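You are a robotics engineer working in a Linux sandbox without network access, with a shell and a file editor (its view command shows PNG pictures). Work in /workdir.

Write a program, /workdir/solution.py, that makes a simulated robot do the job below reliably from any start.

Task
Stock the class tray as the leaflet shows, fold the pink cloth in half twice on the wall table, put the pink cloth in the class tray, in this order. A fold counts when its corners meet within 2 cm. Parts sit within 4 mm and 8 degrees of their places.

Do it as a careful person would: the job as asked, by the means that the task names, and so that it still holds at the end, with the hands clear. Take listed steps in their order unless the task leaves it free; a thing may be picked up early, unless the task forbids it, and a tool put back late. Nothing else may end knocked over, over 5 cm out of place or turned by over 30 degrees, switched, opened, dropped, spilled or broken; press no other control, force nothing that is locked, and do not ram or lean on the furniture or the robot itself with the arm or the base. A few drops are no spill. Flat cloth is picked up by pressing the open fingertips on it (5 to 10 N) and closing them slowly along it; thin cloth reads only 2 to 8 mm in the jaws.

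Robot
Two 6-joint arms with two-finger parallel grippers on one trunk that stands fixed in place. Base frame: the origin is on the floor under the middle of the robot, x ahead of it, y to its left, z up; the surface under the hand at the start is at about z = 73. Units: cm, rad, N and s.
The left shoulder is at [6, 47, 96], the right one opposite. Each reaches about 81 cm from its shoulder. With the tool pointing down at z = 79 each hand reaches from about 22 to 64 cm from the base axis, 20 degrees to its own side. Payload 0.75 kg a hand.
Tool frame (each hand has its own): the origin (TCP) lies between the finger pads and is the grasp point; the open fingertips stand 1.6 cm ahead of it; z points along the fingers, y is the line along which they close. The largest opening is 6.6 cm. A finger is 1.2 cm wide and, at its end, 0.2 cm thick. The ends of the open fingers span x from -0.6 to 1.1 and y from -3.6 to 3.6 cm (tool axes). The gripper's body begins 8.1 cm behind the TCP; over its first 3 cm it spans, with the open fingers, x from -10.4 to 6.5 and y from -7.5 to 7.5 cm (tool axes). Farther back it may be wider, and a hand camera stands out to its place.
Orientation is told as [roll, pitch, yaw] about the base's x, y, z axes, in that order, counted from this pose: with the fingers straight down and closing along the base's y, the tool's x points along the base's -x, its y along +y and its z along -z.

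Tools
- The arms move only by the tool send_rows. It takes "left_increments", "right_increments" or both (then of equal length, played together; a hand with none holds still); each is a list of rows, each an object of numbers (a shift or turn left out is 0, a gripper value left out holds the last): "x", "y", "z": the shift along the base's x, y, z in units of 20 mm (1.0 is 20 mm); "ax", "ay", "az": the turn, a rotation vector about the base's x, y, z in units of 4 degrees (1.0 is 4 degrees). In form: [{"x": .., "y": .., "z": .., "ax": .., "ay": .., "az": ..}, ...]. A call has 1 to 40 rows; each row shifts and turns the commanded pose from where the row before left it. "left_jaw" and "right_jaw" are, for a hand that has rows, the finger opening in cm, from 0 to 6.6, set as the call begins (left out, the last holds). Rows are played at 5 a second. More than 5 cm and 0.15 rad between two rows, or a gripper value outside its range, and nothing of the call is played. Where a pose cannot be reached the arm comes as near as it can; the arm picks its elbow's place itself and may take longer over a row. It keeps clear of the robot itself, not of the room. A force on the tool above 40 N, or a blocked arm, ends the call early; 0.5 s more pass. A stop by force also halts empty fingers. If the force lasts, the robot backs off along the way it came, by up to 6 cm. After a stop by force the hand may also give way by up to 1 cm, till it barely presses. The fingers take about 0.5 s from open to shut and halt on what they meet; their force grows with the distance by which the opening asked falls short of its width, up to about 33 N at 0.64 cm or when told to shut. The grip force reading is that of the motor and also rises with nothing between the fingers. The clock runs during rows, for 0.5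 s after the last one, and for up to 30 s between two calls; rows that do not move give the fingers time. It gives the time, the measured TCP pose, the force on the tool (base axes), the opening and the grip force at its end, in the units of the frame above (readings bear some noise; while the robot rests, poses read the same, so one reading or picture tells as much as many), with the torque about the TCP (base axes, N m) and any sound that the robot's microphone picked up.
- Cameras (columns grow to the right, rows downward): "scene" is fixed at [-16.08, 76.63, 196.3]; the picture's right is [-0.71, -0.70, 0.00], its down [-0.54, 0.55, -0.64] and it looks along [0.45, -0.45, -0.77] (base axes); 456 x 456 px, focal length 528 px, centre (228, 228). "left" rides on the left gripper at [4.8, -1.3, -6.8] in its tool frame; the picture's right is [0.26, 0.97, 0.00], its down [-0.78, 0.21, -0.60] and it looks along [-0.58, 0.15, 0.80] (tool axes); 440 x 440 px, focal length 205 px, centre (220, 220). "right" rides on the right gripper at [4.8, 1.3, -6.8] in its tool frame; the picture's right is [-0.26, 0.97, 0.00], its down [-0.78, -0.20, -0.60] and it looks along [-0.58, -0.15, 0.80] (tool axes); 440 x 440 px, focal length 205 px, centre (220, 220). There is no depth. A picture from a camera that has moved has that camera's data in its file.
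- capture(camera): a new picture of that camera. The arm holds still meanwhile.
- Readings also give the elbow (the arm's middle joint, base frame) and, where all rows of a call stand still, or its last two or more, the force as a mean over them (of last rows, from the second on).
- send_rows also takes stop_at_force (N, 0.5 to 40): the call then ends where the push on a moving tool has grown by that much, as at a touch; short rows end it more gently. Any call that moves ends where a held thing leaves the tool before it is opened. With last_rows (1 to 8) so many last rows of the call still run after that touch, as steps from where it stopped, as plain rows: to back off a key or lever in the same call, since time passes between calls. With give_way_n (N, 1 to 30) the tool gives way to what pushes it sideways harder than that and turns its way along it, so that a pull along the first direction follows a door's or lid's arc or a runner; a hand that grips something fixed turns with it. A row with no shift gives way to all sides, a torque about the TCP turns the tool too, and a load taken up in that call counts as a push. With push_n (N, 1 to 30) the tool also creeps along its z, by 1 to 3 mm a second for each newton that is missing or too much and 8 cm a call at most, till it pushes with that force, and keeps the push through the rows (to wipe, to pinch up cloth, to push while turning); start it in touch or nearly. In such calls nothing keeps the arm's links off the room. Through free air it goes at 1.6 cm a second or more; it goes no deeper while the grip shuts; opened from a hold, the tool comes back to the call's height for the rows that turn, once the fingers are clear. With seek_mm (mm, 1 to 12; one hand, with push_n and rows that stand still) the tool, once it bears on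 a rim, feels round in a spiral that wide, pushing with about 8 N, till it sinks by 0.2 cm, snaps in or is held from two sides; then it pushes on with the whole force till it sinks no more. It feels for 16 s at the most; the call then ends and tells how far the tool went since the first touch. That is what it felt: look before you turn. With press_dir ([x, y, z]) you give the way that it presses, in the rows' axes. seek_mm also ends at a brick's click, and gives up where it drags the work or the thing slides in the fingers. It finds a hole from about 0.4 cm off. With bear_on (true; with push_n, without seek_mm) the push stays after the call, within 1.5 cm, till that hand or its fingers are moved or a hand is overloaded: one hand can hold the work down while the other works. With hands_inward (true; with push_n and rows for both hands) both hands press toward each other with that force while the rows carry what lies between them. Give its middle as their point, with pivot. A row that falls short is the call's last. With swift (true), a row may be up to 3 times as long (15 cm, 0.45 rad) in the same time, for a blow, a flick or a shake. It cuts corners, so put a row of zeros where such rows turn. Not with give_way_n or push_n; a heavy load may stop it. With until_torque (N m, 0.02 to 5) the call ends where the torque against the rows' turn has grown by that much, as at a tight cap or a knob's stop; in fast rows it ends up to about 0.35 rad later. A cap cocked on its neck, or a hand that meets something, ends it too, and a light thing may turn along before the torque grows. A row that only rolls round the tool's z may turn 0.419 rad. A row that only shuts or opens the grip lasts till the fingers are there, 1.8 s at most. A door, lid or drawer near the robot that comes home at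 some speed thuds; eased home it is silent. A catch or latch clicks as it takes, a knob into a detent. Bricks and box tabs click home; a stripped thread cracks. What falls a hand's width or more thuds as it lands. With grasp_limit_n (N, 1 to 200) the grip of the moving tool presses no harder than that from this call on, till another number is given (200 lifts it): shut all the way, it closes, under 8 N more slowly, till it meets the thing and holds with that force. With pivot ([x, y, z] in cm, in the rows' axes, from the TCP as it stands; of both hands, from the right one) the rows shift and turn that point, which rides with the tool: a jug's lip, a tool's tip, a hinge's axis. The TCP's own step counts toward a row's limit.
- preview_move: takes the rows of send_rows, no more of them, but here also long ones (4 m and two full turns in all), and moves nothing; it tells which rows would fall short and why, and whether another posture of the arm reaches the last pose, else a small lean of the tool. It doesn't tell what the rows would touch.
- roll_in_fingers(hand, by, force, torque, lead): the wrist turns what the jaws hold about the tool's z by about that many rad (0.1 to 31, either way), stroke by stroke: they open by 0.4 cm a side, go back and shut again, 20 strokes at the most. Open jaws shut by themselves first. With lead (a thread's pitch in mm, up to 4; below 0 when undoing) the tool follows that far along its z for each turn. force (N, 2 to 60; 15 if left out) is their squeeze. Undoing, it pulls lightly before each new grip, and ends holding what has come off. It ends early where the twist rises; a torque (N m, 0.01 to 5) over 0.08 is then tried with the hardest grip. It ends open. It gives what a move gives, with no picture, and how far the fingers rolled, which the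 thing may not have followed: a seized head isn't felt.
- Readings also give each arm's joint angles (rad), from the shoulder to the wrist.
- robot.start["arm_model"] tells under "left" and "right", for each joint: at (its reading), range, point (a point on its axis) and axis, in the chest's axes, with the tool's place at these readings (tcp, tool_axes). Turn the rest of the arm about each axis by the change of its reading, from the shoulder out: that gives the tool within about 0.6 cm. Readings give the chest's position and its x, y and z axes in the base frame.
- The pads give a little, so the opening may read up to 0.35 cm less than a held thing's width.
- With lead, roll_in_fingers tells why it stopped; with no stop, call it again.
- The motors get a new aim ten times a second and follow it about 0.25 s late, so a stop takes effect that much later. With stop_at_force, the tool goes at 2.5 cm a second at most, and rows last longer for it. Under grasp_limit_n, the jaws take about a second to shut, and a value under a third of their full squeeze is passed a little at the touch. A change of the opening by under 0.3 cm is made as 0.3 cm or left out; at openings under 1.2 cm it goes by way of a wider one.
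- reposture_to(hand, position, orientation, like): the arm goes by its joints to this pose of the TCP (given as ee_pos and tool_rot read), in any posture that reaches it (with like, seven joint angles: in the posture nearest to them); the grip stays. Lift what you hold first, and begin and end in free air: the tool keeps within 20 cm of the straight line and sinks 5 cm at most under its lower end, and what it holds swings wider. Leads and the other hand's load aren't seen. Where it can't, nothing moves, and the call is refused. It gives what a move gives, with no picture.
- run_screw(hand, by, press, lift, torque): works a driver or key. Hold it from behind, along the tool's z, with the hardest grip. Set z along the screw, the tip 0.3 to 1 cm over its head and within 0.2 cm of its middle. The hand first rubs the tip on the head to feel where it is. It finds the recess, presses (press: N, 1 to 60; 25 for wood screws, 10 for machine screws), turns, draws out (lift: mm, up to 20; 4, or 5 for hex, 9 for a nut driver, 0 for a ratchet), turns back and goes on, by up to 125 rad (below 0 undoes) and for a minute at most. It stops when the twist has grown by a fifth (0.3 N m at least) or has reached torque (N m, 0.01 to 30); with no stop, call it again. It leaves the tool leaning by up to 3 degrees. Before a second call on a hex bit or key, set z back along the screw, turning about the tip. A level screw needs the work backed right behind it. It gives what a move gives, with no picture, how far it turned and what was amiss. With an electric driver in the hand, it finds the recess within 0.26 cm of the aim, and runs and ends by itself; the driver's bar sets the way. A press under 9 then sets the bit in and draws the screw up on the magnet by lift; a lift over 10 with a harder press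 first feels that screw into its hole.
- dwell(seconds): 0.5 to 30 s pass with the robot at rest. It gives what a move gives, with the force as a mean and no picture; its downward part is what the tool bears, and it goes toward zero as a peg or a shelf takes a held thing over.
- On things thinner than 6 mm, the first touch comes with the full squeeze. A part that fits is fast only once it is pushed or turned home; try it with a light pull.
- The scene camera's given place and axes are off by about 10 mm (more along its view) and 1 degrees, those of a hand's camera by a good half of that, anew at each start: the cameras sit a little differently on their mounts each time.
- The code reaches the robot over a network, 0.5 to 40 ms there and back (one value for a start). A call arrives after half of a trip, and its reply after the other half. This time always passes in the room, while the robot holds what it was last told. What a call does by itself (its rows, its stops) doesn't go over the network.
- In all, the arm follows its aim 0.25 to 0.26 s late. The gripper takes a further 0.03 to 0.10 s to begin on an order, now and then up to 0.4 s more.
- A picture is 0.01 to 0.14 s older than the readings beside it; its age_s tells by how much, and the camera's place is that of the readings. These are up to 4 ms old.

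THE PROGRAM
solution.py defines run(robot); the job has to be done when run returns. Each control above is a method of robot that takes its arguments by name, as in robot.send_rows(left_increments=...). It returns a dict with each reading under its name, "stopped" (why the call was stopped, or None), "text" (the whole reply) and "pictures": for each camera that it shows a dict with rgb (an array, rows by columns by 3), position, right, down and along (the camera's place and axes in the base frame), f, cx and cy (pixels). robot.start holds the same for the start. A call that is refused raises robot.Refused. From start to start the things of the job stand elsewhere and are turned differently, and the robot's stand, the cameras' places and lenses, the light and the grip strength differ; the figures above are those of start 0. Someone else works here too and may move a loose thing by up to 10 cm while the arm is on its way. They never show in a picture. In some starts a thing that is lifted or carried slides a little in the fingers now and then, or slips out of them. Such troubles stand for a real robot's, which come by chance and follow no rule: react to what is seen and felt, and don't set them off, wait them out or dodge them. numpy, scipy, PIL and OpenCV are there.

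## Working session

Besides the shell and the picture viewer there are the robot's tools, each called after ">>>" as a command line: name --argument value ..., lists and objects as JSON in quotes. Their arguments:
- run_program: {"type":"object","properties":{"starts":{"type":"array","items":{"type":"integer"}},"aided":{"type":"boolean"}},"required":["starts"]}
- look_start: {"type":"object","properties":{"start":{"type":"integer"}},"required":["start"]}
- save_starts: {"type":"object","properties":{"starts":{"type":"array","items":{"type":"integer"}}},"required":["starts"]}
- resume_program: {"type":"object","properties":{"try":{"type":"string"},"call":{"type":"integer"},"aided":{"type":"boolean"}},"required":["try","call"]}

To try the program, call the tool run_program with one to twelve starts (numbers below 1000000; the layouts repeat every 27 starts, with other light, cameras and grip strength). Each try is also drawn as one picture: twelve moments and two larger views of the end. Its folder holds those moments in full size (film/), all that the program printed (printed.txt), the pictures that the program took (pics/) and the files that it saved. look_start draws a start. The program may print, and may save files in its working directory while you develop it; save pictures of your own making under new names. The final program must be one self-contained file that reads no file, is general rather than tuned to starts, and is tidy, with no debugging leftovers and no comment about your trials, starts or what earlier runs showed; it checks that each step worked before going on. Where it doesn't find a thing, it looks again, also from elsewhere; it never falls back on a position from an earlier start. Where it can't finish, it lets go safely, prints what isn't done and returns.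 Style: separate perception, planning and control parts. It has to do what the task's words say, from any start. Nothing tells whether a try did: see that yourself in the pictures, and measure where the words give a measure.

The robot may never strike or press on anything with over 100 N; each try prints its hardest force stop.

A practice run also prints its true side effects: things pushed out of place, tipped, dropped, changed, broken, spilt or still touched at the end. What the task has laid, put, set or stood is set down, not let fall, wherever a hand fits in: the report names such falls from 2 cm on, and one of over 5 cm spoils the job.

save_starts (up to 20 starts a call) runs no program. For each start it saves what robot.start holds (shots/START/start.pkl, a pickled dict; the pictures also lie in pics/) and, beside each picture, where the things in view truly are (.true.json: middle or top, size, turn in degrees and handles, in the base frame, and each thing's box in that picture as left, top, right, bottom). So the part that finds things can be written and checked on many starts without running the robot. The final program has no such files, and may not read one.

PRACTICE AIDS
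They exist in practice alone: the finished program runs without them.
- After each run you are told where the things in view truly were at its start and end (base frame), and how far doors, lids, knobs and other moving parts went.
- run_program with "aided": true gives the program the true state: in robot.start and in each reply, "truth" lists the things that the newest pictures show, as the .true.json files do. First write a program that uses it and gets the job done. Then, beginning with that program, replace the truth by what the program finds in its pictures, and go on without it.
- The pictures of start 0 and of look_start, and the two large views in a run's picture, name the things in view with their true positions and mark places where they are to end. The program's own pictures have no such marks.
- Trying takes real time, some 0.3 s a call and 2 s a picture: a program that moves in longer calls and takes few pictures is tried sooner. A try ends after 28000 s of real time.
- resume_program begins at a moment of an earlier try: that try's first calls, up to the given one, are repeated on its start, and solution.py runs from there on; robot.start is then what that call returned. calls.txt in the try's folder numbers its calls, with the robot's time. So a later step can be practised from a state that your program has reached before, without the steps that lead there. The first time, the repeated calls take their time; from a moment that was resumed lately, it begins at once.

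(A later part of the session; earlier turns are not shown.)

```bash
cd /workdir && wc -l src/*.py && cat src/i_fold.py src/r_fold.py
```

```text
   218 src/a_head.py
   167 src/b_view.py
   161 src/c_cloth.py
   316 src/d_parts.py
   201 src/e_room.py
   246 src/h_plan.py
   172 src/i_fold.py
   245 src/m_arm.py
   166 src/p_job.py
   258 src/q_stock.py
   257 src/r_fold.py
  2407 total
# ======================================================================================
# Planning: the cloth
# ======================================================================================

AHEAD, LEFT = np.eye(3)[:2]
PINCH_INSET, PINCH_OPENING = 1.4, 3.2  # how far inside its edge the cloth is pinched, and how much goes into the jaws
OVERHANG, CREASE_Y, PACKET_END = 2.2, 4.0, 53.0
FLAP = np.array([2.7, 3.1, -1.2])  # where the open corner comes to lie, from the left fingertips that let it go
CREASE_TILT, EDGE_TILT = 40, 50
SCOOP_AZIMUTH, SPINE_BITE = radians(26), 3.0  # where the finger comes from that slips under the packet, and how far it goes


def tip_pose(kinematics, point, axes, toward=None, tip=TIP):
    """The fingertips at a point, leaning as far as the arm needs: toward the given way, else away from the shoulder."""
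    toward = heading(bearing(point - kinematics.shoulder)) if toward is None else toward
    for lean in np.radians(np.arange(70)):
        leaning = rot(np.cross(toward, UP) * lean) @ axes
        pose = Pose(point - leaning @ tip, leaning)
        if kinematics.wrist_range(pose) < 59.0 and kinematics.inverse(pose)[1] < 1.17:
            break
    return pose


def keyed(keys, count):
    """So many steps along straight lines through the keys, the first key left out."""
    shares = np.linspace(0, len(keys) - 1, count + 1)[1:]
    return np.array([np.interp(shares, np.arange(len(keys)), column) for column in np.transpose(keys)]).T


def eased(count):
    return (1 - np.cos(np.linspace(0, pi, count))) / 2


def plan_slide(kinematics, room, near_edge):
    """For each hand, where to press on the cloth and how to slide it, so that its near edge comes to this x."""
    slides = []
    for arm, near, far in zip(kinematics, room.cloth[[3, 0]], room.cloth[[2, 1]]):
        shift, inward = (near_edge - near[0]) * AHEAD, 3.0 * arm.sign * LEFT
        leading, trailing = (far, near) if near_edge > room.cloth[[3, 0], 0].mean() else (near, far)
        for back in np.arange(3.5, 12):
            point = leading + back * unit(trailing - leading) + inward
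            farthest = point + np.maximum(shift, 0)
            ends = [tip_pose(arm, farthest, rot_y(-lean) @ tool_axes(bearing(farthest - arm.shoulder))) for lean in np.radians([0, 10, 20])]
            ends = [end for end in ends if clearance(end, 0.0, room.fixtures()) > 1.5]
            if ends and ends[0].R[2, 2] < -0.85:
                break
        slides.append((ends[0].shifted(point - farthest), shift - 0.2 * inward))
    return slides


def plan_pinches(kinematics, corners):
    """Both hands on the line that halves the cloth, closing across it, their cameras to the right."""
    ends = (corners[2] + corners[3]) / 2, (corners[0] + corners[1]) / 2 - 0.3 * AHEAD
    along = unit(ends[1] - ends[0])
    return [tip_pose(arm, end + PINCH_INSET * inward, tool_axes(bearing(-along)), inward)
            for arm, end, inward in zip(kinematics, ends, (along, -along))]


def holding_pose(kinematics, point, tilt, roll=0.0, opening=0.0):
    """The fingers slanting toward the other hand, the lower fingertip at the point; a roll turns what they hold over, away from the robot."""
    side = kinematics.sign
    axes = tool_axes(side * radians(83), radians(tilt), -side * radians(90 + roll))
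    return tip_pose(kinematics, point, axes, tip=TIP - [0, side * opening / 2, 0])


def plan_first_fold(kinematics, pinches, hang, table_front):
    """Three pairs of paths: lift the cloth until it hangs double, turn it by a quarter, and lay it down to the right.

    The strip then runs away from the robot, and its near end sticks out over the table's edge.
    """
    tips = [pinch(TIP) for pinch in pinches]
    middle, span, sweep = np.mean(tips, 0), norm(tips[0] - tips[1]) / 2 + 0.35, 7.5 + (hang - 2.8) / 0.9
    end = np.array([table_front - OVERHANG + PINCH_INSET + span, CREASE_Y, CLOTH_Z])
    lifted, top = middle + (hang + 3) * UP - 2 * LEFT, end + sweep * LEFT + (hang + 2) * UP

    def poses(centre, turned, laid):
        half = span * heading((1 - turned) * bearing(tips[0] - tips[1]))
        axes = [pinch.toward(Pose(pinch.p, last), turned).R for pinch, last in zip(pinches, (tool_axes(0, radians(33)), tool_axes(0)))]
        return (tip_pose(kinematics[0], centre + half, axes[0]),
                tip_pose(kinematics[1], centre - half, rot(AHEAD * radians(CREASE_TILT) * laid) @ axes[1]))

    stages = ([poses(middle + s * (lifted - middle), 0, 0) for s in np.linspace(0.4, 1, 8)],
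              [poses(lifted + s * (top - lifted), s, 0) for s in np.r_[eased(28), np.ones(5)]],
              [poses(end + (1 - s) * sweep * LEFT + np.interp(s * sweep, [0, 1.5, 7.5, sweep], [hang + 0.6, hang - 0.7, hang - 1.5, 1.3]) * UP, 1, s)
               for s in np.linspace(0, 1, 25)])
    return [list(zip(*stage)) for stage in stages]


def plan_edge_scoop(kinematics, edge, roll):
    """Two paths for the left hand: down beside cloth that sticks out over the table's edge, then under it and up.

    A roll takes the hand's camera farther from the robot's body.
    """
    down = [(-1.9, 6, 6, 43, 1), (-2.0, 4, 1, 43, 1), (-1.9, 2.5, -2.2, 43, 1)]
    under = [(-1.7, -0.3, -2.5, 43, 1), (-1.6, -1.7, -2.5, 43, 1), (-1.5, -2.0, -0.6, 46, 1), (-1.2, -2.4, 0.4, EDGE_TILT, 0.5),
             (-0.4, -2.7, 0.4, EDGE_TILT, 0)]
    return [[holding_pose(kinematics, edge + place, tilt, share * roll, 6.0) for *place, tilt, share in keys] for keys in (down, under)]


class SecondFold:
    """Paths for two hands that hold the strip's near corners and turn them over like a page.

    A key is the place of the left fingertips, their tilt, the hands' roll, and the angle by which the held end has turned.
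    """

    def __init__(self, kinematics, tips):
        self.kinematics, self.start = kinematics, tips[0]
        self.apart = np.array([PINCH_INSET - 1.0, tips[1][1] - tips[0][1] + 0.3, 0])

    def paths(self, keys, count, yaw=0.0):
        pairs = []
        for (*point, tilt, roll, turned), share in zip(keyed(keys, count), np.linspace(0, 1, count)):
            apart = rot_z(yaw * share) @ rot_y(radians(turned)) @ self.apart
            pairs.append((holding_pose(self.kinematics[0], np.array(point), tilt, roll),
                          holding_pose(self.kinematics[1], point + apart, CREASE_TILT, min(roll, 145))))
        return list(zip(*pairs))

    def key(self, x, height, *angles):
        return (x, self.start[1], TABLE_Z + height, *angles)

    def lift(self, far_end):
        """Lifting the held end draws the far one to the packet's place; then the hands pass over the line of the fold."""
        x, half, height = self.start[0], (far_end - self.start[0] - FLAP[0]) / 2, far_end - PACKET_END + 5.8
        fold, top = PACKET_END - half - FLAP[0], self.key(x, height, 45, 55, 60)
        up = self.paths([(*self.start, EDGE_TILT, 0, 0), self.key(x + 0.3, 0.5 * height, 46, 30, 35), top], 16)
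        over = self.paths([top, self.key(fold, half + 0.6, 42, 90, 90), self.key(fold + 0.38 * half, 0.88 * half, 42, 105, 110),
                           self.key(fold + 0.62 * half, 0.6 * half, 42, 120, 130)], 24)
        return up, over

    def close(self, here, corner, yaw):
        goal = corner - rot_z(yaw) @ FLAP
        between = 0.25 * here + 0.75 * goal + 0.8 * UP
        return self.paths([(*here, 42, 120, 130), (*between, 46, 160, 160), (*goal, EDGE_TILT, 180, 180)], 16, yaw)


class PacketGrip:
    """The right hand's hold on the middle of the packet's spine; its fingers come from the right, askew to the packet."""

    def __init__(self, kinematics, corners, tilt):
        self.kinematics, self.tilt = kinematics, tilt
        self.ahead = unit(corners[1] + corners[2] - corners[0] - corners[3])
        self.point = (corners[0] + corners[3]) / 2 + SPINE_BITE * self.ahead + 0.4 * LEFT
        self.hang = cloth_size(corners)[0] - SPINE_BITE
        self.skew = SCOOP_AZIMUTH - bearing(self.ahead)

    def scooping(self, short, rise=0.0, opening=6.6):
        """The lower fingertip on its way under the spine, so far short of its point."""
        point = self.point - short * heading(SCOOP_AZIMUTH) + rise * UP
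        return tip_pose(self.kinematics, point, tool_axes(SCOOP_AZIMUTH, radians(self.tilt), pi / 2), tip=TIP + [0, opening / 2, 0])

    def trailing(self, point, azimuth, tilt, opening=0.0, side=-1):
        """The packet leaves the jaws toward the azimuth, at a tilt from straight down; side -1 has it turned over."""
        hanging = np.interp(tilt, (10, 40), (1, 0))
        axes = tool_axes(azimuth + side * 0.7 * (1 - hanging) * self.skew, radians(tilt), side * pi / 2) @ rot_y(-hanging * self.skew)
        return tip_pose(self.kinematics, point, axes, tip=TIP + [0, side * opening / 2, 0])

    def lift(self):
        return [self.trailing(self.point + ahead * self.ahead + z * UP, bearing(self.ahead), tilt, side=1)
                for ahead, z, tilt in ((1, 5, 46), (3, 10, 28), (6, self.hang + 4, 10))]

    def over_tray(self, tray, v, z, tilt, opening=0.0):
        across = wrap(2 * bearing(tray.pose.R[:, 0])) / 2 + pi / 2
        middle = tray.pose([tray.COMPARTMENT, 0, tray.FLOOR])
        return self.trailing(middle + v * heading(across) + z * UP, across, tilt, opening)

    def carry(self, tray):
        """Two paths: lift the packet and turn it, then trail it over the tray's left rim and lay it down."""
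        lay = [self.over_tray(tray, *key) for key in ((19, self.hang + 3.5, 10), (14, self.hang - 0.5, 22), (8, 0.62 * self.hang, 35),
                                                      (1, 0.4 * self.hang, 43), (-3.2, 3.2, 46), (-5.5, 1.7, 46), (-5.8, 1.1, 46))]
        return self.lift() + lay[:1], lay[1:]


# ======================================================================================
# The job: the cloth
# ======================================================================================

STRETCH = 0.9
STRIP_LOOKS = [(17, 22, 92, 0, 5, 0), (6, 22, 90, 0, 0, 0)]


class Folder:
    """Shifts the cloth, folds it twice and lays it in the tray."""

    def __init__(self, station):
        self.station, self.room = station, station.room
        self.left, self.right = self.arms = station.arms
        self.kinematics = [arm.kinematics for arm in self.arms]
        self.size = cloth_size(self.room.cloth)
        self.hang = (self.size[0] - PINCH_OPENING) / 2 + 0.3

    def touch_down(self, poses, opening, force):
        """Bring both hands down on the cloth until they press on it and hold it taut between them."""
        for arm, pose in zip(self.arms, poses):
            self.station.travel(arm, pose.shifted(-7 * arm.kinematics.sign * LEFT), jaw=opening)
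        glide(self.arms, [pose.shifted(3 * UP) for pose in poses], 2.5)
        glide(self.arms, [pose.shifted(1.0 * UP) for pose in poses], 0.7)
        for arm, pose in 2 * list(zip(self.arms, poses)):
            miss = (pose(TIP) - arm.pose(TIP)) * [1, 1, 0]
            if norm(miss) > 0.2:
                arm.nudge(TIP, arm.pose(TIP) + miss)
        glide(self.arms, [pose.shifted(0.4 * UP) for pose in poses], 0.2)
        glide(self.arms, [pose.shifted(-0.2 * UP) for pose in poses], 0.2)
        press({arm: [{"y": -arm.kinematics.sign * STRETCH / 4 / ROW_SHIFT}] * 4 + [{}] for arm in self.arms}, force)

    def lift_off(self, height):
        glide(self.arms, [arm.pose.shifted(height * UP) for arm in self.arms], 1.0)

    def slide(self, near_edge):
        poses, shifts = zip(*plan_slide(self.kinematics, self.room, near_edge))
        self.touch_down(poses, 0.0, 4)
        say('  pressed', [(a.pose.p - p.p, a.force[2].item()) for a, p in zip(self.arms, poses)], shifts)  #D
        press({arm: [dict(zip("xyz", (shift / ROW_SHIFT / 8).tolist()))] * 8 + [{}] for arm, shift in zip(self.arms, shifts)}, 4)
        say('  slid', [(a.pose.p - p.p, a.force[2].item()) for a, p in zip(self.arms, poses)])  #D
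        self.lift_off(4)
        self.station.look_for_cloth()

    def clear_front_strip(self):
        """Slide the open cloth back until a spool has room in front of it."""
        for _ in range(3):
            say('strip', *bare_spot(self.room), tcloth())  #D
            if bare_spot(self.room)[1] > 5.8:
                return
            self.slide(self.room.low[0] + 6.8)

    def draw_near(self):
        """Slide the open cloth forward, off the leaflet's foot; that also smooths it."""
        self.station.look_for_cloth()
        for _ in range(2):
            if self.room.cloth[[0, 3], 0].mean() > self.room.low[0] + 2.5:
                self.slide(self.room.low[0] + 0.7)

    def aim_pinches(self):
        """Each hand looks from above its own end of the cloth, so that its camera's errors are its own."""
        corners = self.room.cloth.copy()
        for arm, pose, own_end in zip(self.arms, plan_pinches(self.kinematics, corners), ([2, 3], [0, 1])):
            self.station.travel(arm, pose.shifted(15 * UP), jaw=6.6)
            seen = find_cloth([arm.look()])
            dbgcloth('aim', seen - corners)  #D
            if abs(seen - corners)[own_end].max() < 1.5:
                corners[own_end] = seen[own_end]
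        return plan_pinches(self.kinematics, corners)

    @staticmethod
    def holds_cloth(arm):
        return 0.05 < arm.width < 1.0

    @staticmethod
    def shut(arm):
        """Grip cloth; a bunch that keeps the fingers apart gets a chance to settle."""
        arm.jaws(0.0, 3)
        for _ in range(2):
            if arm.width > 0.55:
                say('  JAM', arm.width)  #D
                arm.jaws(1.8, 3)
                arm.jaws(0.0, 5)

    def pinch(self):
        """Pinch up both ends of the line that halves the cloth; gives the hands' poses there."""
        for _ in range(4):
            self.draw_near()
            poses = self.aim_pinches()
            c0 = own()  #D
            self.touch_down(poses, PINCH_OPENING, 10)
            level_fingertips(self.arms, 10)
            press({arm: [{}] * 10 for arm in self.arms}, 10, jaw=0.0, grasp_limit_n=7.5)
            play({arm: [{}] * 3 for arm in self.arms}, 0.0, grasp_limit_n=200)
            say('  grab', [(a.pose.p - p.p, a.width, round(degrees(acos(-p.R[2, 2])))) for a, p in zip(self.arms, poses)])  #D
            self.right.look(); dbg(None, '', None); say('P pinch', PINCH_OPENING, None if c0 is None else (own() - c0)[[0, 3, 1, 2], 0])  #D
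            self.lift_off(3)
            glide(self.arms, [pose.shifted(5 * UP) for pose in poses], 1.0)
            self.right.look(); c0 = own(); say('P tent', [a.width for a in self.arms], None if c0 is None else np.array([2 * (c0[i, 0].mean() - a.pose(TIP)[0]) for a, i in zip(self.arms, ([0, 3], [1, 2]))]))  #D
            if all(map(self.holds_cloth, self.arms)):
                return poses
            say('TROUBLE pinch')  #D
            glide(self.arms, [pose.shifted(1.0 * UP) for pose in poses], 1.0)
            play({arm: [{}] * 4 for arm in self.arms}, 6.6)
            self.lift_off(6)
        raise Trouble("the cloth could not be pinched up")

    def lead(self, paths):
        done = move_together(self.arms, paths)
        say('  led', [(a.pose.p - p[-1].p, a.width) for a, p in zip(self.arms, paths)])  #D
        if not done or not all(map(self.holds_cloth, self.arms)):
            raise Trouble("the cloth slipped out of the fingers")

    @staticmethod
    def withdraw(arm, opening, shift):
        """Open the fingers and draw them out of the cloth."""
        arm.jaws(opening, 3)
        arm.move(arm.pose.shifted(shift), step=1.0)
        arm.move(arm.pose.shifted(8 * UP), step=2.0)

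    def look_at_strip(self, places):
        front = self.room.low[0]
        views = []
        for place in places:
            self.station.go(self.left, look_pose(self.left, front + place[0], *place[1:]), jaw=6.6)
            views.append(self.left.look())
        dbgcloth('strip', find_cloth(views))  #D
        return find_cloth(views)

    def first_fold(self):
        """Halve the cloth and draw its near end over the table's edge; the right hand keeps its hold. Gives the strip's corners."""
        front = self.room.low[0]
        for paths in plan_first_fold(self.kinematics, self.pinch(), self.hang, front):
            self.lead(paths)
            shot('f1', self.left, (self.left.pose(TIP) + self.right.pose(TIP)) / 2)  #D
        self.withdraw(self.left, 2.5, -3 * self.left.pose.R[:, 2])
        corners = self.look_at_strip(STRIP_LOOKS)
        for _ in range(3):
            missing = corners[3, 0] - (front - OVERHANG - 0.2)
            say('  missing', missing)  #D
            if not missing > 0.25:
                break
            self.right.move(self.right.pose.shifted(-min(1.2 * missing, 2.0) * AHEAD), step=0.5)
            corners = self.look_at_strip(STRIP_LOOKS[::-1])
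        return corners

    def take_open_corner(self, corners):
        """Reach under the open corner where it sticks out over the table's edge, and grip both layers."""
        arm = self.left
        edge = np.array([self.room.low[0], corners[3, 1] - 0.6, TABLE_Z])
        scoops = [plan_edge_scoop(arm.kinematics, edge, roll) for roll in (8, 20, 30, 40)]
        self.station.go(arm, scoops[0][0][0], jaw=6.0)
        down, under = next((scoop for scoop in scoops if arm.can_follow(scoop[0] + scoop[1])), scoops[-1])
        say('  scoop', scoops.index([down, under]))  #D
        arm.move(*down, step=1.2)
        arm.move(*under, step=0.6)
        shot('under', arm, edge, under[-1])  #D
        for opening, rise in ((3.6, 0.5), (1.6, 0.8), (0.0, 1.0)):
            arm.move(holding_pose(arm.kinematics, edge + [-0.4, -2.7, rise], EDGE_TILT, 0, opening), step=1.0, jaw=opening)
        self.shut(arm)
        shot('shut', arm, edge)  #D
        if not self.holds_cloth(arm):
            raise Trouble("the left hand could not take the cloth's corners")

    def second_fold(self, strip):
        """Gives the middle of the packet."""
        self.take_open_corner(strip)
        tips = [arm.pose(TIP) for arm in self.arms]
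        plan = SecondFold(self.kinematics, tips)
        for paths in plan.lift(strip[2, 0]):
            self.lead(paths)
        view, corner = self.left.look(), np.array([PACKET_END, strip[2, 1] + 2.0, CLOTH_Z])
        seen, end = open_corner(view, corner), find_cloth([view], self.left.pose(TIP)[0] + 2.5)
        dbgcloth('free end', np.array([seen, end[1], end[2]]))  #D
        corner = corner if np.isnan(seen).any() else seen
        yaw = np.clip(np.nan_to_num(bearing(corner - end[1]) - pi / 2), -0.15, 0.15)
        self.lead(plan.close(self.left.pose(TIP), corner, yaw))
        seen = open_corner(self.left.look(), corner)
        miss = (seen - rot_z(yaw) @ FLAP - self.left.pose(TIP)) * [1, 1, 0]
        dbgcloth('corner', np.array([seen, miss]))  #D
        if 0.3 < norm(miss) < 2.5:
            glide(self.arms, [arm.pose.shifted(miss) for arm in self.arms], 0.4)
        shot('closed', self.left, corner)  #D
        self.withdraw(self.right, 2.0, [0, -3.5, 1.5])
        self.station.go(self.right, self.right.pose.shifted(-12 * LEFT))
        self.withdraw(self.left, 1.5, [0, 4.0, 1.5])
        shot('done', self.left, corner)  #D
        return corner - [self.size[1] / 4, self.size[0] / 4, 0]

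    def find_packet(self, near):
        """The corners of the twice folded cloth, which should lie near this point."""
        views = []
        for pose in looks_round(self.right.kinematics, self.room, near):
            self.station.travel(self.right, pose, jaw=6.6)
            views.append(self.right.look())
            corners = find_cloth(views)
            dbgcloth('packet', corners)  #D
            if len(views) > 1 and not np.isnan(corners).any():
                return corners
        raise Trouble("the folded cloth is nowhere to be seen")

    def fold(self):
        """Gives the corners of the packet."""
        corners = self.find_packet(self.second_fold(self.first_fold()))
        say('packet size', cloth_size(corners) - self.size[::-1] / 2)  #D
        if abs(cloth_size(corners) - self.size[::-1] / 2).max() > 2.5:
            raise Trouble("the second fold did not come out even")
        return corners

    def scoop(self, corners):
        """Slip a finger under the packet's spine and grip it."""
        arm = self.right
        grips = [PacketGrip(arm.kinematics, corners, tilt) for tilt in (61, 58, 55, 52)]
        self.station.travel(arm, grips[-1].scooping(5.5), jaw=6.6)
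        grip = next((grip for grip in grips if arm.can_follow([grip.scooping(5.5, 3.0), grip.scooping(5.5, -0.5)])), grips[-1])
        say('  clear', grip.tilt, clearance(grip.scooping(5.5), 6.6, self.room.fixtures()), arm.kinematics.inverse(grip.scooping(5.5)))  #D
        arm.move(grip.scooping(5.5, 2.5), step=2.0)
        arm.move(grip.scooping(5.5, -0.5), step=1.0)
        level = (arm.pose.p - grip.scooping(5.5).p)[2] - 0.05
        say('  low', level, arm.force)  #D
        arm.move(grip.scooping(0.9, level), step=0.6)
        say('  under', arm.pose.p - grip.scooping(0.9, level).p, arm.force); shot('under', arm, grip.point)  #D
        for opening, rise in ((6.6, 0.7), (4.5, 1.1), (2.5, 1.45), (1.2, 1.7), (0.0, 1.7)):
            arm.move(grip.scooping(0.0, level + rise, opening), step=1.0, jaw=opening)
        self.shut(arm)
        shot('spine', arm, grip.point)  #D
        return grip

    def take_packet(self, corners):
        """A thin reading means that only the outer layer is in the jaws."""
        arm = self.right
        for least in (0.19, 0.19, 0.05):
            grip = self.scoop(corners)
            if least < arm.width < 1.0:
                return grip
            say('TROUBLE scoop')  #D
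            arm.move(grip.scooping(0.0, 0.8, 3.0), step=1.0, jaw=3.0)
            arm.move(grip.scooping(5.5, 1.5, 3.0), step=1.0)
            corners = self.find_packet(corners.mean(0))
        raise Trouble("the folded cloth could not be picked up")

    def stow(self, corners):
        arm, tray = self.right, self.room.tray
        grip = self.take_packet(corners)
        for path in grip.carry(tray):
            if not arm.move(*path, step=1.2) or not self.holds_cloth(arm):
                raise Trouble("the cloth slipped out of the fingers")
            shot('stow', arm, tray.pose([tray.COMPARTMENT, 0, 0]), path[-1]); say('  len', None if own() is None else norm(own() - arm.pose(TIP), axis=1))  #D
        for opening in (1.5, 3.0):
            arm.move(grip.over_tray(tray, -5.8, 1.1, 46, opening), step=1.0, jaw=opening)
        arm.move(arm.pose.shifted(-5.0 * arm.pose.R[:, 2]), step=1.0)
        corners = self.find_packet(tray.pose([tray.COMPARTMENT, 0, 0]))
        say('stowed', tray.pose.local(corners)[:, :2].ravel(), tcloth())  #D
        if not tray.contains(corners):
            raise Trouble("the cloth does not lie wholly in the tray's big compartment")
```

```bash
cd /workdir && cat exp/dbg.py exp/s2.py && cat build.py && diff src_bak_081/i_fold.py src/i_fold.py | head -150
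```

```text
import pickle,os,time
np.set_printoptions(precision=2,suppress=True,linewidth=170)
OUT=open('out.txt','w');G={}
def say(*a): print(*[f'{x:.2f}' if isinstance(x,float) else x for x in a],file=OUT,flush=True)
class Rec:
    def __init__(s,robot): s.r=robot; s.start=robot.start; s.Refused=robot.Refused; s.truth=robot.start.get('truth'); s.n=0; G['r']=s; s.t=0
    def __getattr__(s,name):
        def call(**k):
            if s.n>G.get('limit',900): raise RuntimeError('call limit')
            r=getattr(s.r,name)(**k); s.n+=1
            if name=='capture': s.truth=r.get('truth')
            else:
                s.t=r.get('t',s.t)
                if r.get('stopped'): say('STOP',s.n,r['stopped'][:200])
            return r
        return call
_look=Arm.look
def look(s):
    G['v']=v=_look(s);G['im']=None;return v
Arm.look=look
def canvas():
    if G.get('im') is None: G['im']=cv2.resize(np.clip(G['v'].rgb,0,255).astype(np.uint8)[...,::-1],None,fx=2,fy=2,interpolation=cv2.INTER_CUBIC)
    return G['im']
def dots(pts,col):
    v=G['v'];u=v.project(pts);im=canvas()
    for p in u[v.sees(u)]: cv2.circle(im,tuple(np.round((p*2+.5)*4).astype(int).tolist()),5,col,-1,cv2.LINE_AA,2)
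    cv2.imwrite(f"d{G['r'].n:04d}.jpg",im[::-1,::-1],[cv2.IMWRITE_JPEG_QUALITY,92])
def truth(name): return [t for t in G['r'].truth or [] if name in t['name']]
def dbg(arm,tag,part,*more):
    v=G['v'];G['part']=part
    pickle.dump(dict(rgb=v.rgb.astype(np.float16),cam=(v.camera.p,v.camera.R),tool=(v.tool.p,v.tool.R),free=v.free,f=v.f,part=part and (part.colour,part.centre,part.axis),tag=tag,truth=G['r'].truth),open(f"v{G['r'].n:04d}.pkl",'wb'))
    if part is None: return dots(np.array([[0,0,300.]]),(0,0,0))
    dots(part_outline(part,v.camera.p)[0],(0,255,0))
    t=G['t']=min(truth(part.kind.name),key=lambda t:norm(t['centre']-part.centre),default=None)
    say(' ',G['r'].n,tag,part.centre,f'fit {part.fit:.2f}',*more,*(('t-e',t['centre']-part.centre,t['tilt']) if t else ()))
def dbgtray(arm,tray):
    dots(tray.pose(tray.edges(tray.pose.local(G['v'].camera.p),G['room'].stocked)[0]),(0,0,255))
    T=[t for t in truth('class tray') if 'centre' in t]
    if T and G.get('t'):
        P=Pose([*T[0]['centre'][:2],73],rot_z(radians(T[0]['yaw']+90)))
        say('    REL',G['part'].kind.name,P.local(G['t']['centre'])-tray.pose.local(G['part'].centre),T[0]['centre'][:2],T[0]['yaw'],f'{tray.fit:.2f}')
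def desc(m):
    if m.pose is None: return 'NONE'
    z=m.pose.R[:,2];return f"cost {m.cost:.1f} lean {degrees(acos(-z[2])):.0f} az {degrees(bearing(z)):.0f} open {m.opening:.1f}"
def run(robot):
    robot=Rec(robot);t0=time.time()
    try: go(robot)
    except Exception:
        import traceback;say(traceback.format_exc()[-700:])
    say('end',robot.n,robot.t,time.time()-t0,time.process_time())
def own():
    t=truth('cloth');return np.array(t[0]['own_corners']) if t else None
def fm(c): return ' | '.join(' '.join(f'{v:.1f}' for v in p) for p in c)+f" spread {norm(c[:,None]-c,axis=2).max():.1f}"
def tcloth(): return None if own() is None else fm(own())
def dbgcloth(tag,c):
    ok=~np.isnan(c).any(1);dots(np.vstack([edge_points([G['v']])[0],[[0,0,300.]]]),(255,0,0))
    if ok.sum()>1: dots(np.vstack([np.linspace(a,b,30) for a,b in zip(c[ok],np.roll(c[ok],1,0))]),(0,255,0))
    say(' ',G['r'].n,tag,c[:,:2].ravel(),'T',tcloth())
def shot(tag,arm,O,goal=None):
    arm.look();dbg(None,tag,None);c=own();say('P',G['r'].n,tag,'' if c is None else fm(c-O),arm.width,'tip',arm.pose(TIP)-O,*(('miss',arm.pose.p-goal.p) if goal else ()))

def keep(st,*more):
    r=st.robot
    st.robot=st.left.robot=st.right.robot=None
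    import types,sys
    m=sys.modules.setdefault(Station.__module__,types.ModuleType(Station.__module__));m.__dict__.update({k:v for k,v in globals().items() if isinstance(v,type)})
    pickle.dump((st,more),open(f'state{r.n}.pkl','wb'));say('KEPT',r.n)
    st.robot=st.left.robot=st.right.robot=r
def restore(robot,src,again=False):
    import glob,types,sys
    m=sys.modules.setdefault(Station.__module__,types.ModuleType(Station.__module__));m.__dict__.update({k:v for k,v in globals().items() if isinstance(v,type)})
    no=os.getcwd().split('start')[-1];f=sorted(glob.glob(f'/workdir/runs/{src}_start{no}/state*.pkl'))[-1]
    st,more=pickle.load(open(f,'rb'));st.robot=st.left.robot=st.right.robot=robot;robot.n=int(f.split('state')[-1][:-4]);G['room']=st.room
    if again:
        robot.n=0
        for a in st.arms: a.take(robot.start);a.guess_aim(0.5)
    return st,*more
def go(robot):
    no=int(os.getcwd().split('start')[-1])
    st=Station(robot);st.get_to_know_room();G['room']=r=st.room
    say('room',robot.n,r.low,r.tray and r.tray.fit,len(r.parts),np.degrees(st.left.offsets),np.degrees(st.right.offsets))
    S=Stocker(st);F=Folder(st);P=leaflet_parts()
    F.clear_front_strip()
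    if no<270:
        for p in P:
            try: S.stock(p);say('DONE',p,robot.n,robot.t,tcloth())
            except Trouble as t: say('FAILED',p,t);return
    c=F.fold();say('DONE fold',robot.n)
    keep(st,F,c)
    F.stow(c);say('DONE stow',robot.n)
    st.let_go()
import sys,glob
parts=sorted(glob.glob('/workdir/src/[a-w]_*.py'))
txt=''.join(open(p).read() for p in parts)
open('/workdir/lib.py','w').write(txt)
for e in sys.argv[1:]: txt+=open(e).read()
open('/workdir/solution.py','w').write(txt.rstrip()+'\n')

# undefined-name check
import symtable, builtins
_src=open('solution.py').read();_t=symtable.symtable(_src,'solution.py','exec')
_def={s.get_name() for s in _t.get_symbols() if s.is_assigned() or s.is_imported() or s.is_namespace()}|set(dir(builtins))
_used=set()
def _walk(t):
    for s in t.get_symbols():
        if s.is_referenced() and (s.is_global() or t is _t):
            _used.add(s.get_name())
            if s.get_name() not in _def: print('UNDEFINED',s.get_name(),'in',t.get_name())
    for c in t.get_children(): _walk(c)
_walk(_t)
if '-u' in sys.argv or len(sys.argv)==1: print('unused:',sorted(_def-set(dir(builtins))-_used))
6c6
< PINCH_INSET, PINCH_OPENING = 1.1, 3.2  # how far inside its edge the cloth is pinched, and how much goes into the jaws
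---
> PINCH_INSET, PINCH_OPENING = 1.4, 3.2  # how far inside its edge the cloth is pinched, and how much goes into the jaws
8,10c8,10
< FLAP = np.array([2.2, 3.1, -1.2])  # where the open corner comes to lie, from the left fingertips that let it go
< CREASE_TILT, EDGE_TILT, SCOOP_TILT = 40, 50, 52
< SCOOP_DEPTH, SPINE_BITE = 2.2, 3.1  # how far a finger slides under the packet on the table, and once it has risen
---
> FLAP = np.array([2.7, 3.1, -1.2])  # where the open corner comes to lie, from the left fingertips that let it go
> CREASE_TILT, EDGE_TILT = 40, 50
> SCOOP_AZIMUTH, SPINE_BITE = radians(26), 3.0  # where the finger comes from that slips under the packet, and how far it goes
53c53
<     ends = (corners[2] + corners[3]) / 2, (corners[0] + corners[1]) / 2
---
>     ends = (corners[2] + corners[3]) / 2, (corners[0] + corners[1]) / 2 - 0.3 * AHEAD
136,139c136,137
< def scooping_pose(kinematics, point, azimuth, tilt, opening=0.0):
<     """The right hand with its fingers slanting toward the azimuth, the lower fingertip at the point; the wrist stays near its middle."""
<     side = 1 if azimuth < pi / 4 else -1
<     return tip_pose(kinematics, point, tool_axes(azimuth, radians(tilt), side * pi / 2), tip=TIP + [0, side * opening / 2, 0])
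---
> class PacketGrip:
>     """The right hand's hold on the middle of the packet's spine; its fingers come from the right, askew to the packet."""
141,162c139,170
< 
< def plan_scoop(kinematics, corners):
<     """The point of the packet's spine to take and the azimuth to come from, as near the middle and as square as the arm's reach allows."""
<     for step in range(8):
<         spine = (corners[0] + corners[3]) / 2 + 0.3 * step * unit(corners[0] - corners[3])
<         azimuth = radians(12 + 2.5 * step)
<         pose = scooping_pose(kinematics, spine + SCOOP_DEPTH * heading(azimuth), azimuth, SCOOP_TILT, 6.6)
<         if pose.R[2, 2] < 0.001 - cos(radians(SCOOP_TILT)) and kinematics.inverse(pose)[1] < 1.15:
<             break
<     return spine, azimuth
< 
< 
< def plan_stowing(kinematics, tray, grip, azimuth, hang):
<     """Two paths for the right hand: lift the packet by its spine and turn it, then trail it over the tray's left rim and lay it down."""
<     across = wrap(2 * bearing(tray.pose.R[:, 0])) / 2 + pi / 2
<     middle = tray.pose([tray.COMPARTMENT, 0, tray.FLOOR])
<     lift = [scooping_pose(kinematics, grip + ahead * heading(azimuth) + z * UP, azimuth, tilt)
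<             for ahead, z, tilt in ((1, 4, 45), (3, 10, 35), (5, hang + 4, 20))]
<     lay = [scooping_pose(kinematics, middle + v * heading(across) + z * UP, across - 0.6 * azimuth, tilt)
<            for v, z, tilt in ((19, hang + 3.5, 15), (14, hang - 0.5, 25), (8, 0.62 * hang, 35), (1, 0.4 * hang, 43),
<                               (-3.4, 3.2, 46), (-5.8, 1.7, 46), (-6.1, 1.0, 46))]
<     return lift + lay[:1], lay[1:]
---
>     def __init__(self, kinematics, corners, tilt):
>         self.kinematics, self.tilt = kinematics, tilt
>         self.ahead = unit(corners[1] + corners[2] - corners[0] - corners[3])
>         self.point = (corners[0] + corners[3]) / 2 + SPINE_BITE * self.ahead + 0.4 * LEFT
>         self.hang = cloth_size(corners)[0] - SPINE_BITE
>         self.skew = SCOOP_AZIMUTH - bearing(self.ahead)
> 
>     def scooping(self, short, rise=0.0, opening=6.6):
>         """The lower fingertip on its way under the spine, so far short of its point."""
>         point = self.point - short * heading(SCOOP_AZIMUTH) + rise * UP
>         return tip_pose(self.kinematics, point, tool_axes(SCOOP_AZIMUTH, radians(self.tilt), pi / 2), tip=TIP + [0, opening / 2, 0])
> 
>     def trailing(self, point, azimuth, tilt, opening=0.0, side=-1):
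>         """The packet leaves the jaws toward the azimuth, at a tilt from straight down; side -1 has it turned over."""
>         hanging = np.interp(tilt, (10, 40), (1, 0))
>         axes = tool_axes(azimuth + side * 0.7 * (1 - hanging) * self.skew, radians(tilt), side * pi / 2) @ rot_y(-hanging * self.skew)
>         return tip_pose(self.kinematics, point, axes, tip=TIP + [0, side * opening / 2, 0])
> 
>     def lift(self):
>         return [self.trailing(self.point + ahead * self.ahead + z * UP, bearing(self.ahead), tilt, side=1)
>                 for ahead, z, tilt in ((1, 5, 46), (3, 10, 28), (6, self.hang + 4, 10))]
> 
>     def over_tray(self, tray, v, z, tilt, opening=0.0):
>         across = wrap(2 * bearing(tray.pose.R[:, 0])) / 2 + pi / 2
>         middle = tray.pose([tray.COMPARTMENT, 0, tray.FLOOR])
>         return self.trailing(middle + v * heading(across) + z * UP, across, tilt, opening)
> 
>     def carry(self, tray):
>         """Two paths: lift the packet and turn it, then trail it over the tray's left rim and lay it down."""
>         lay = [self.over_tray(tray, *key) for key in ((19, self.hang + 3.5, 10), (14, self.hang - 0.5, 22), (8, 0.62 * self.hang, 35),
>                                                       (1, 0.4 * self.hang, 43), (-3.2, 3.2, 46), (-5.5, 1.7, 46), (-5.8, 1.1, 46))]
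>         return self.lift() + lay[:1], lay[1:]
```

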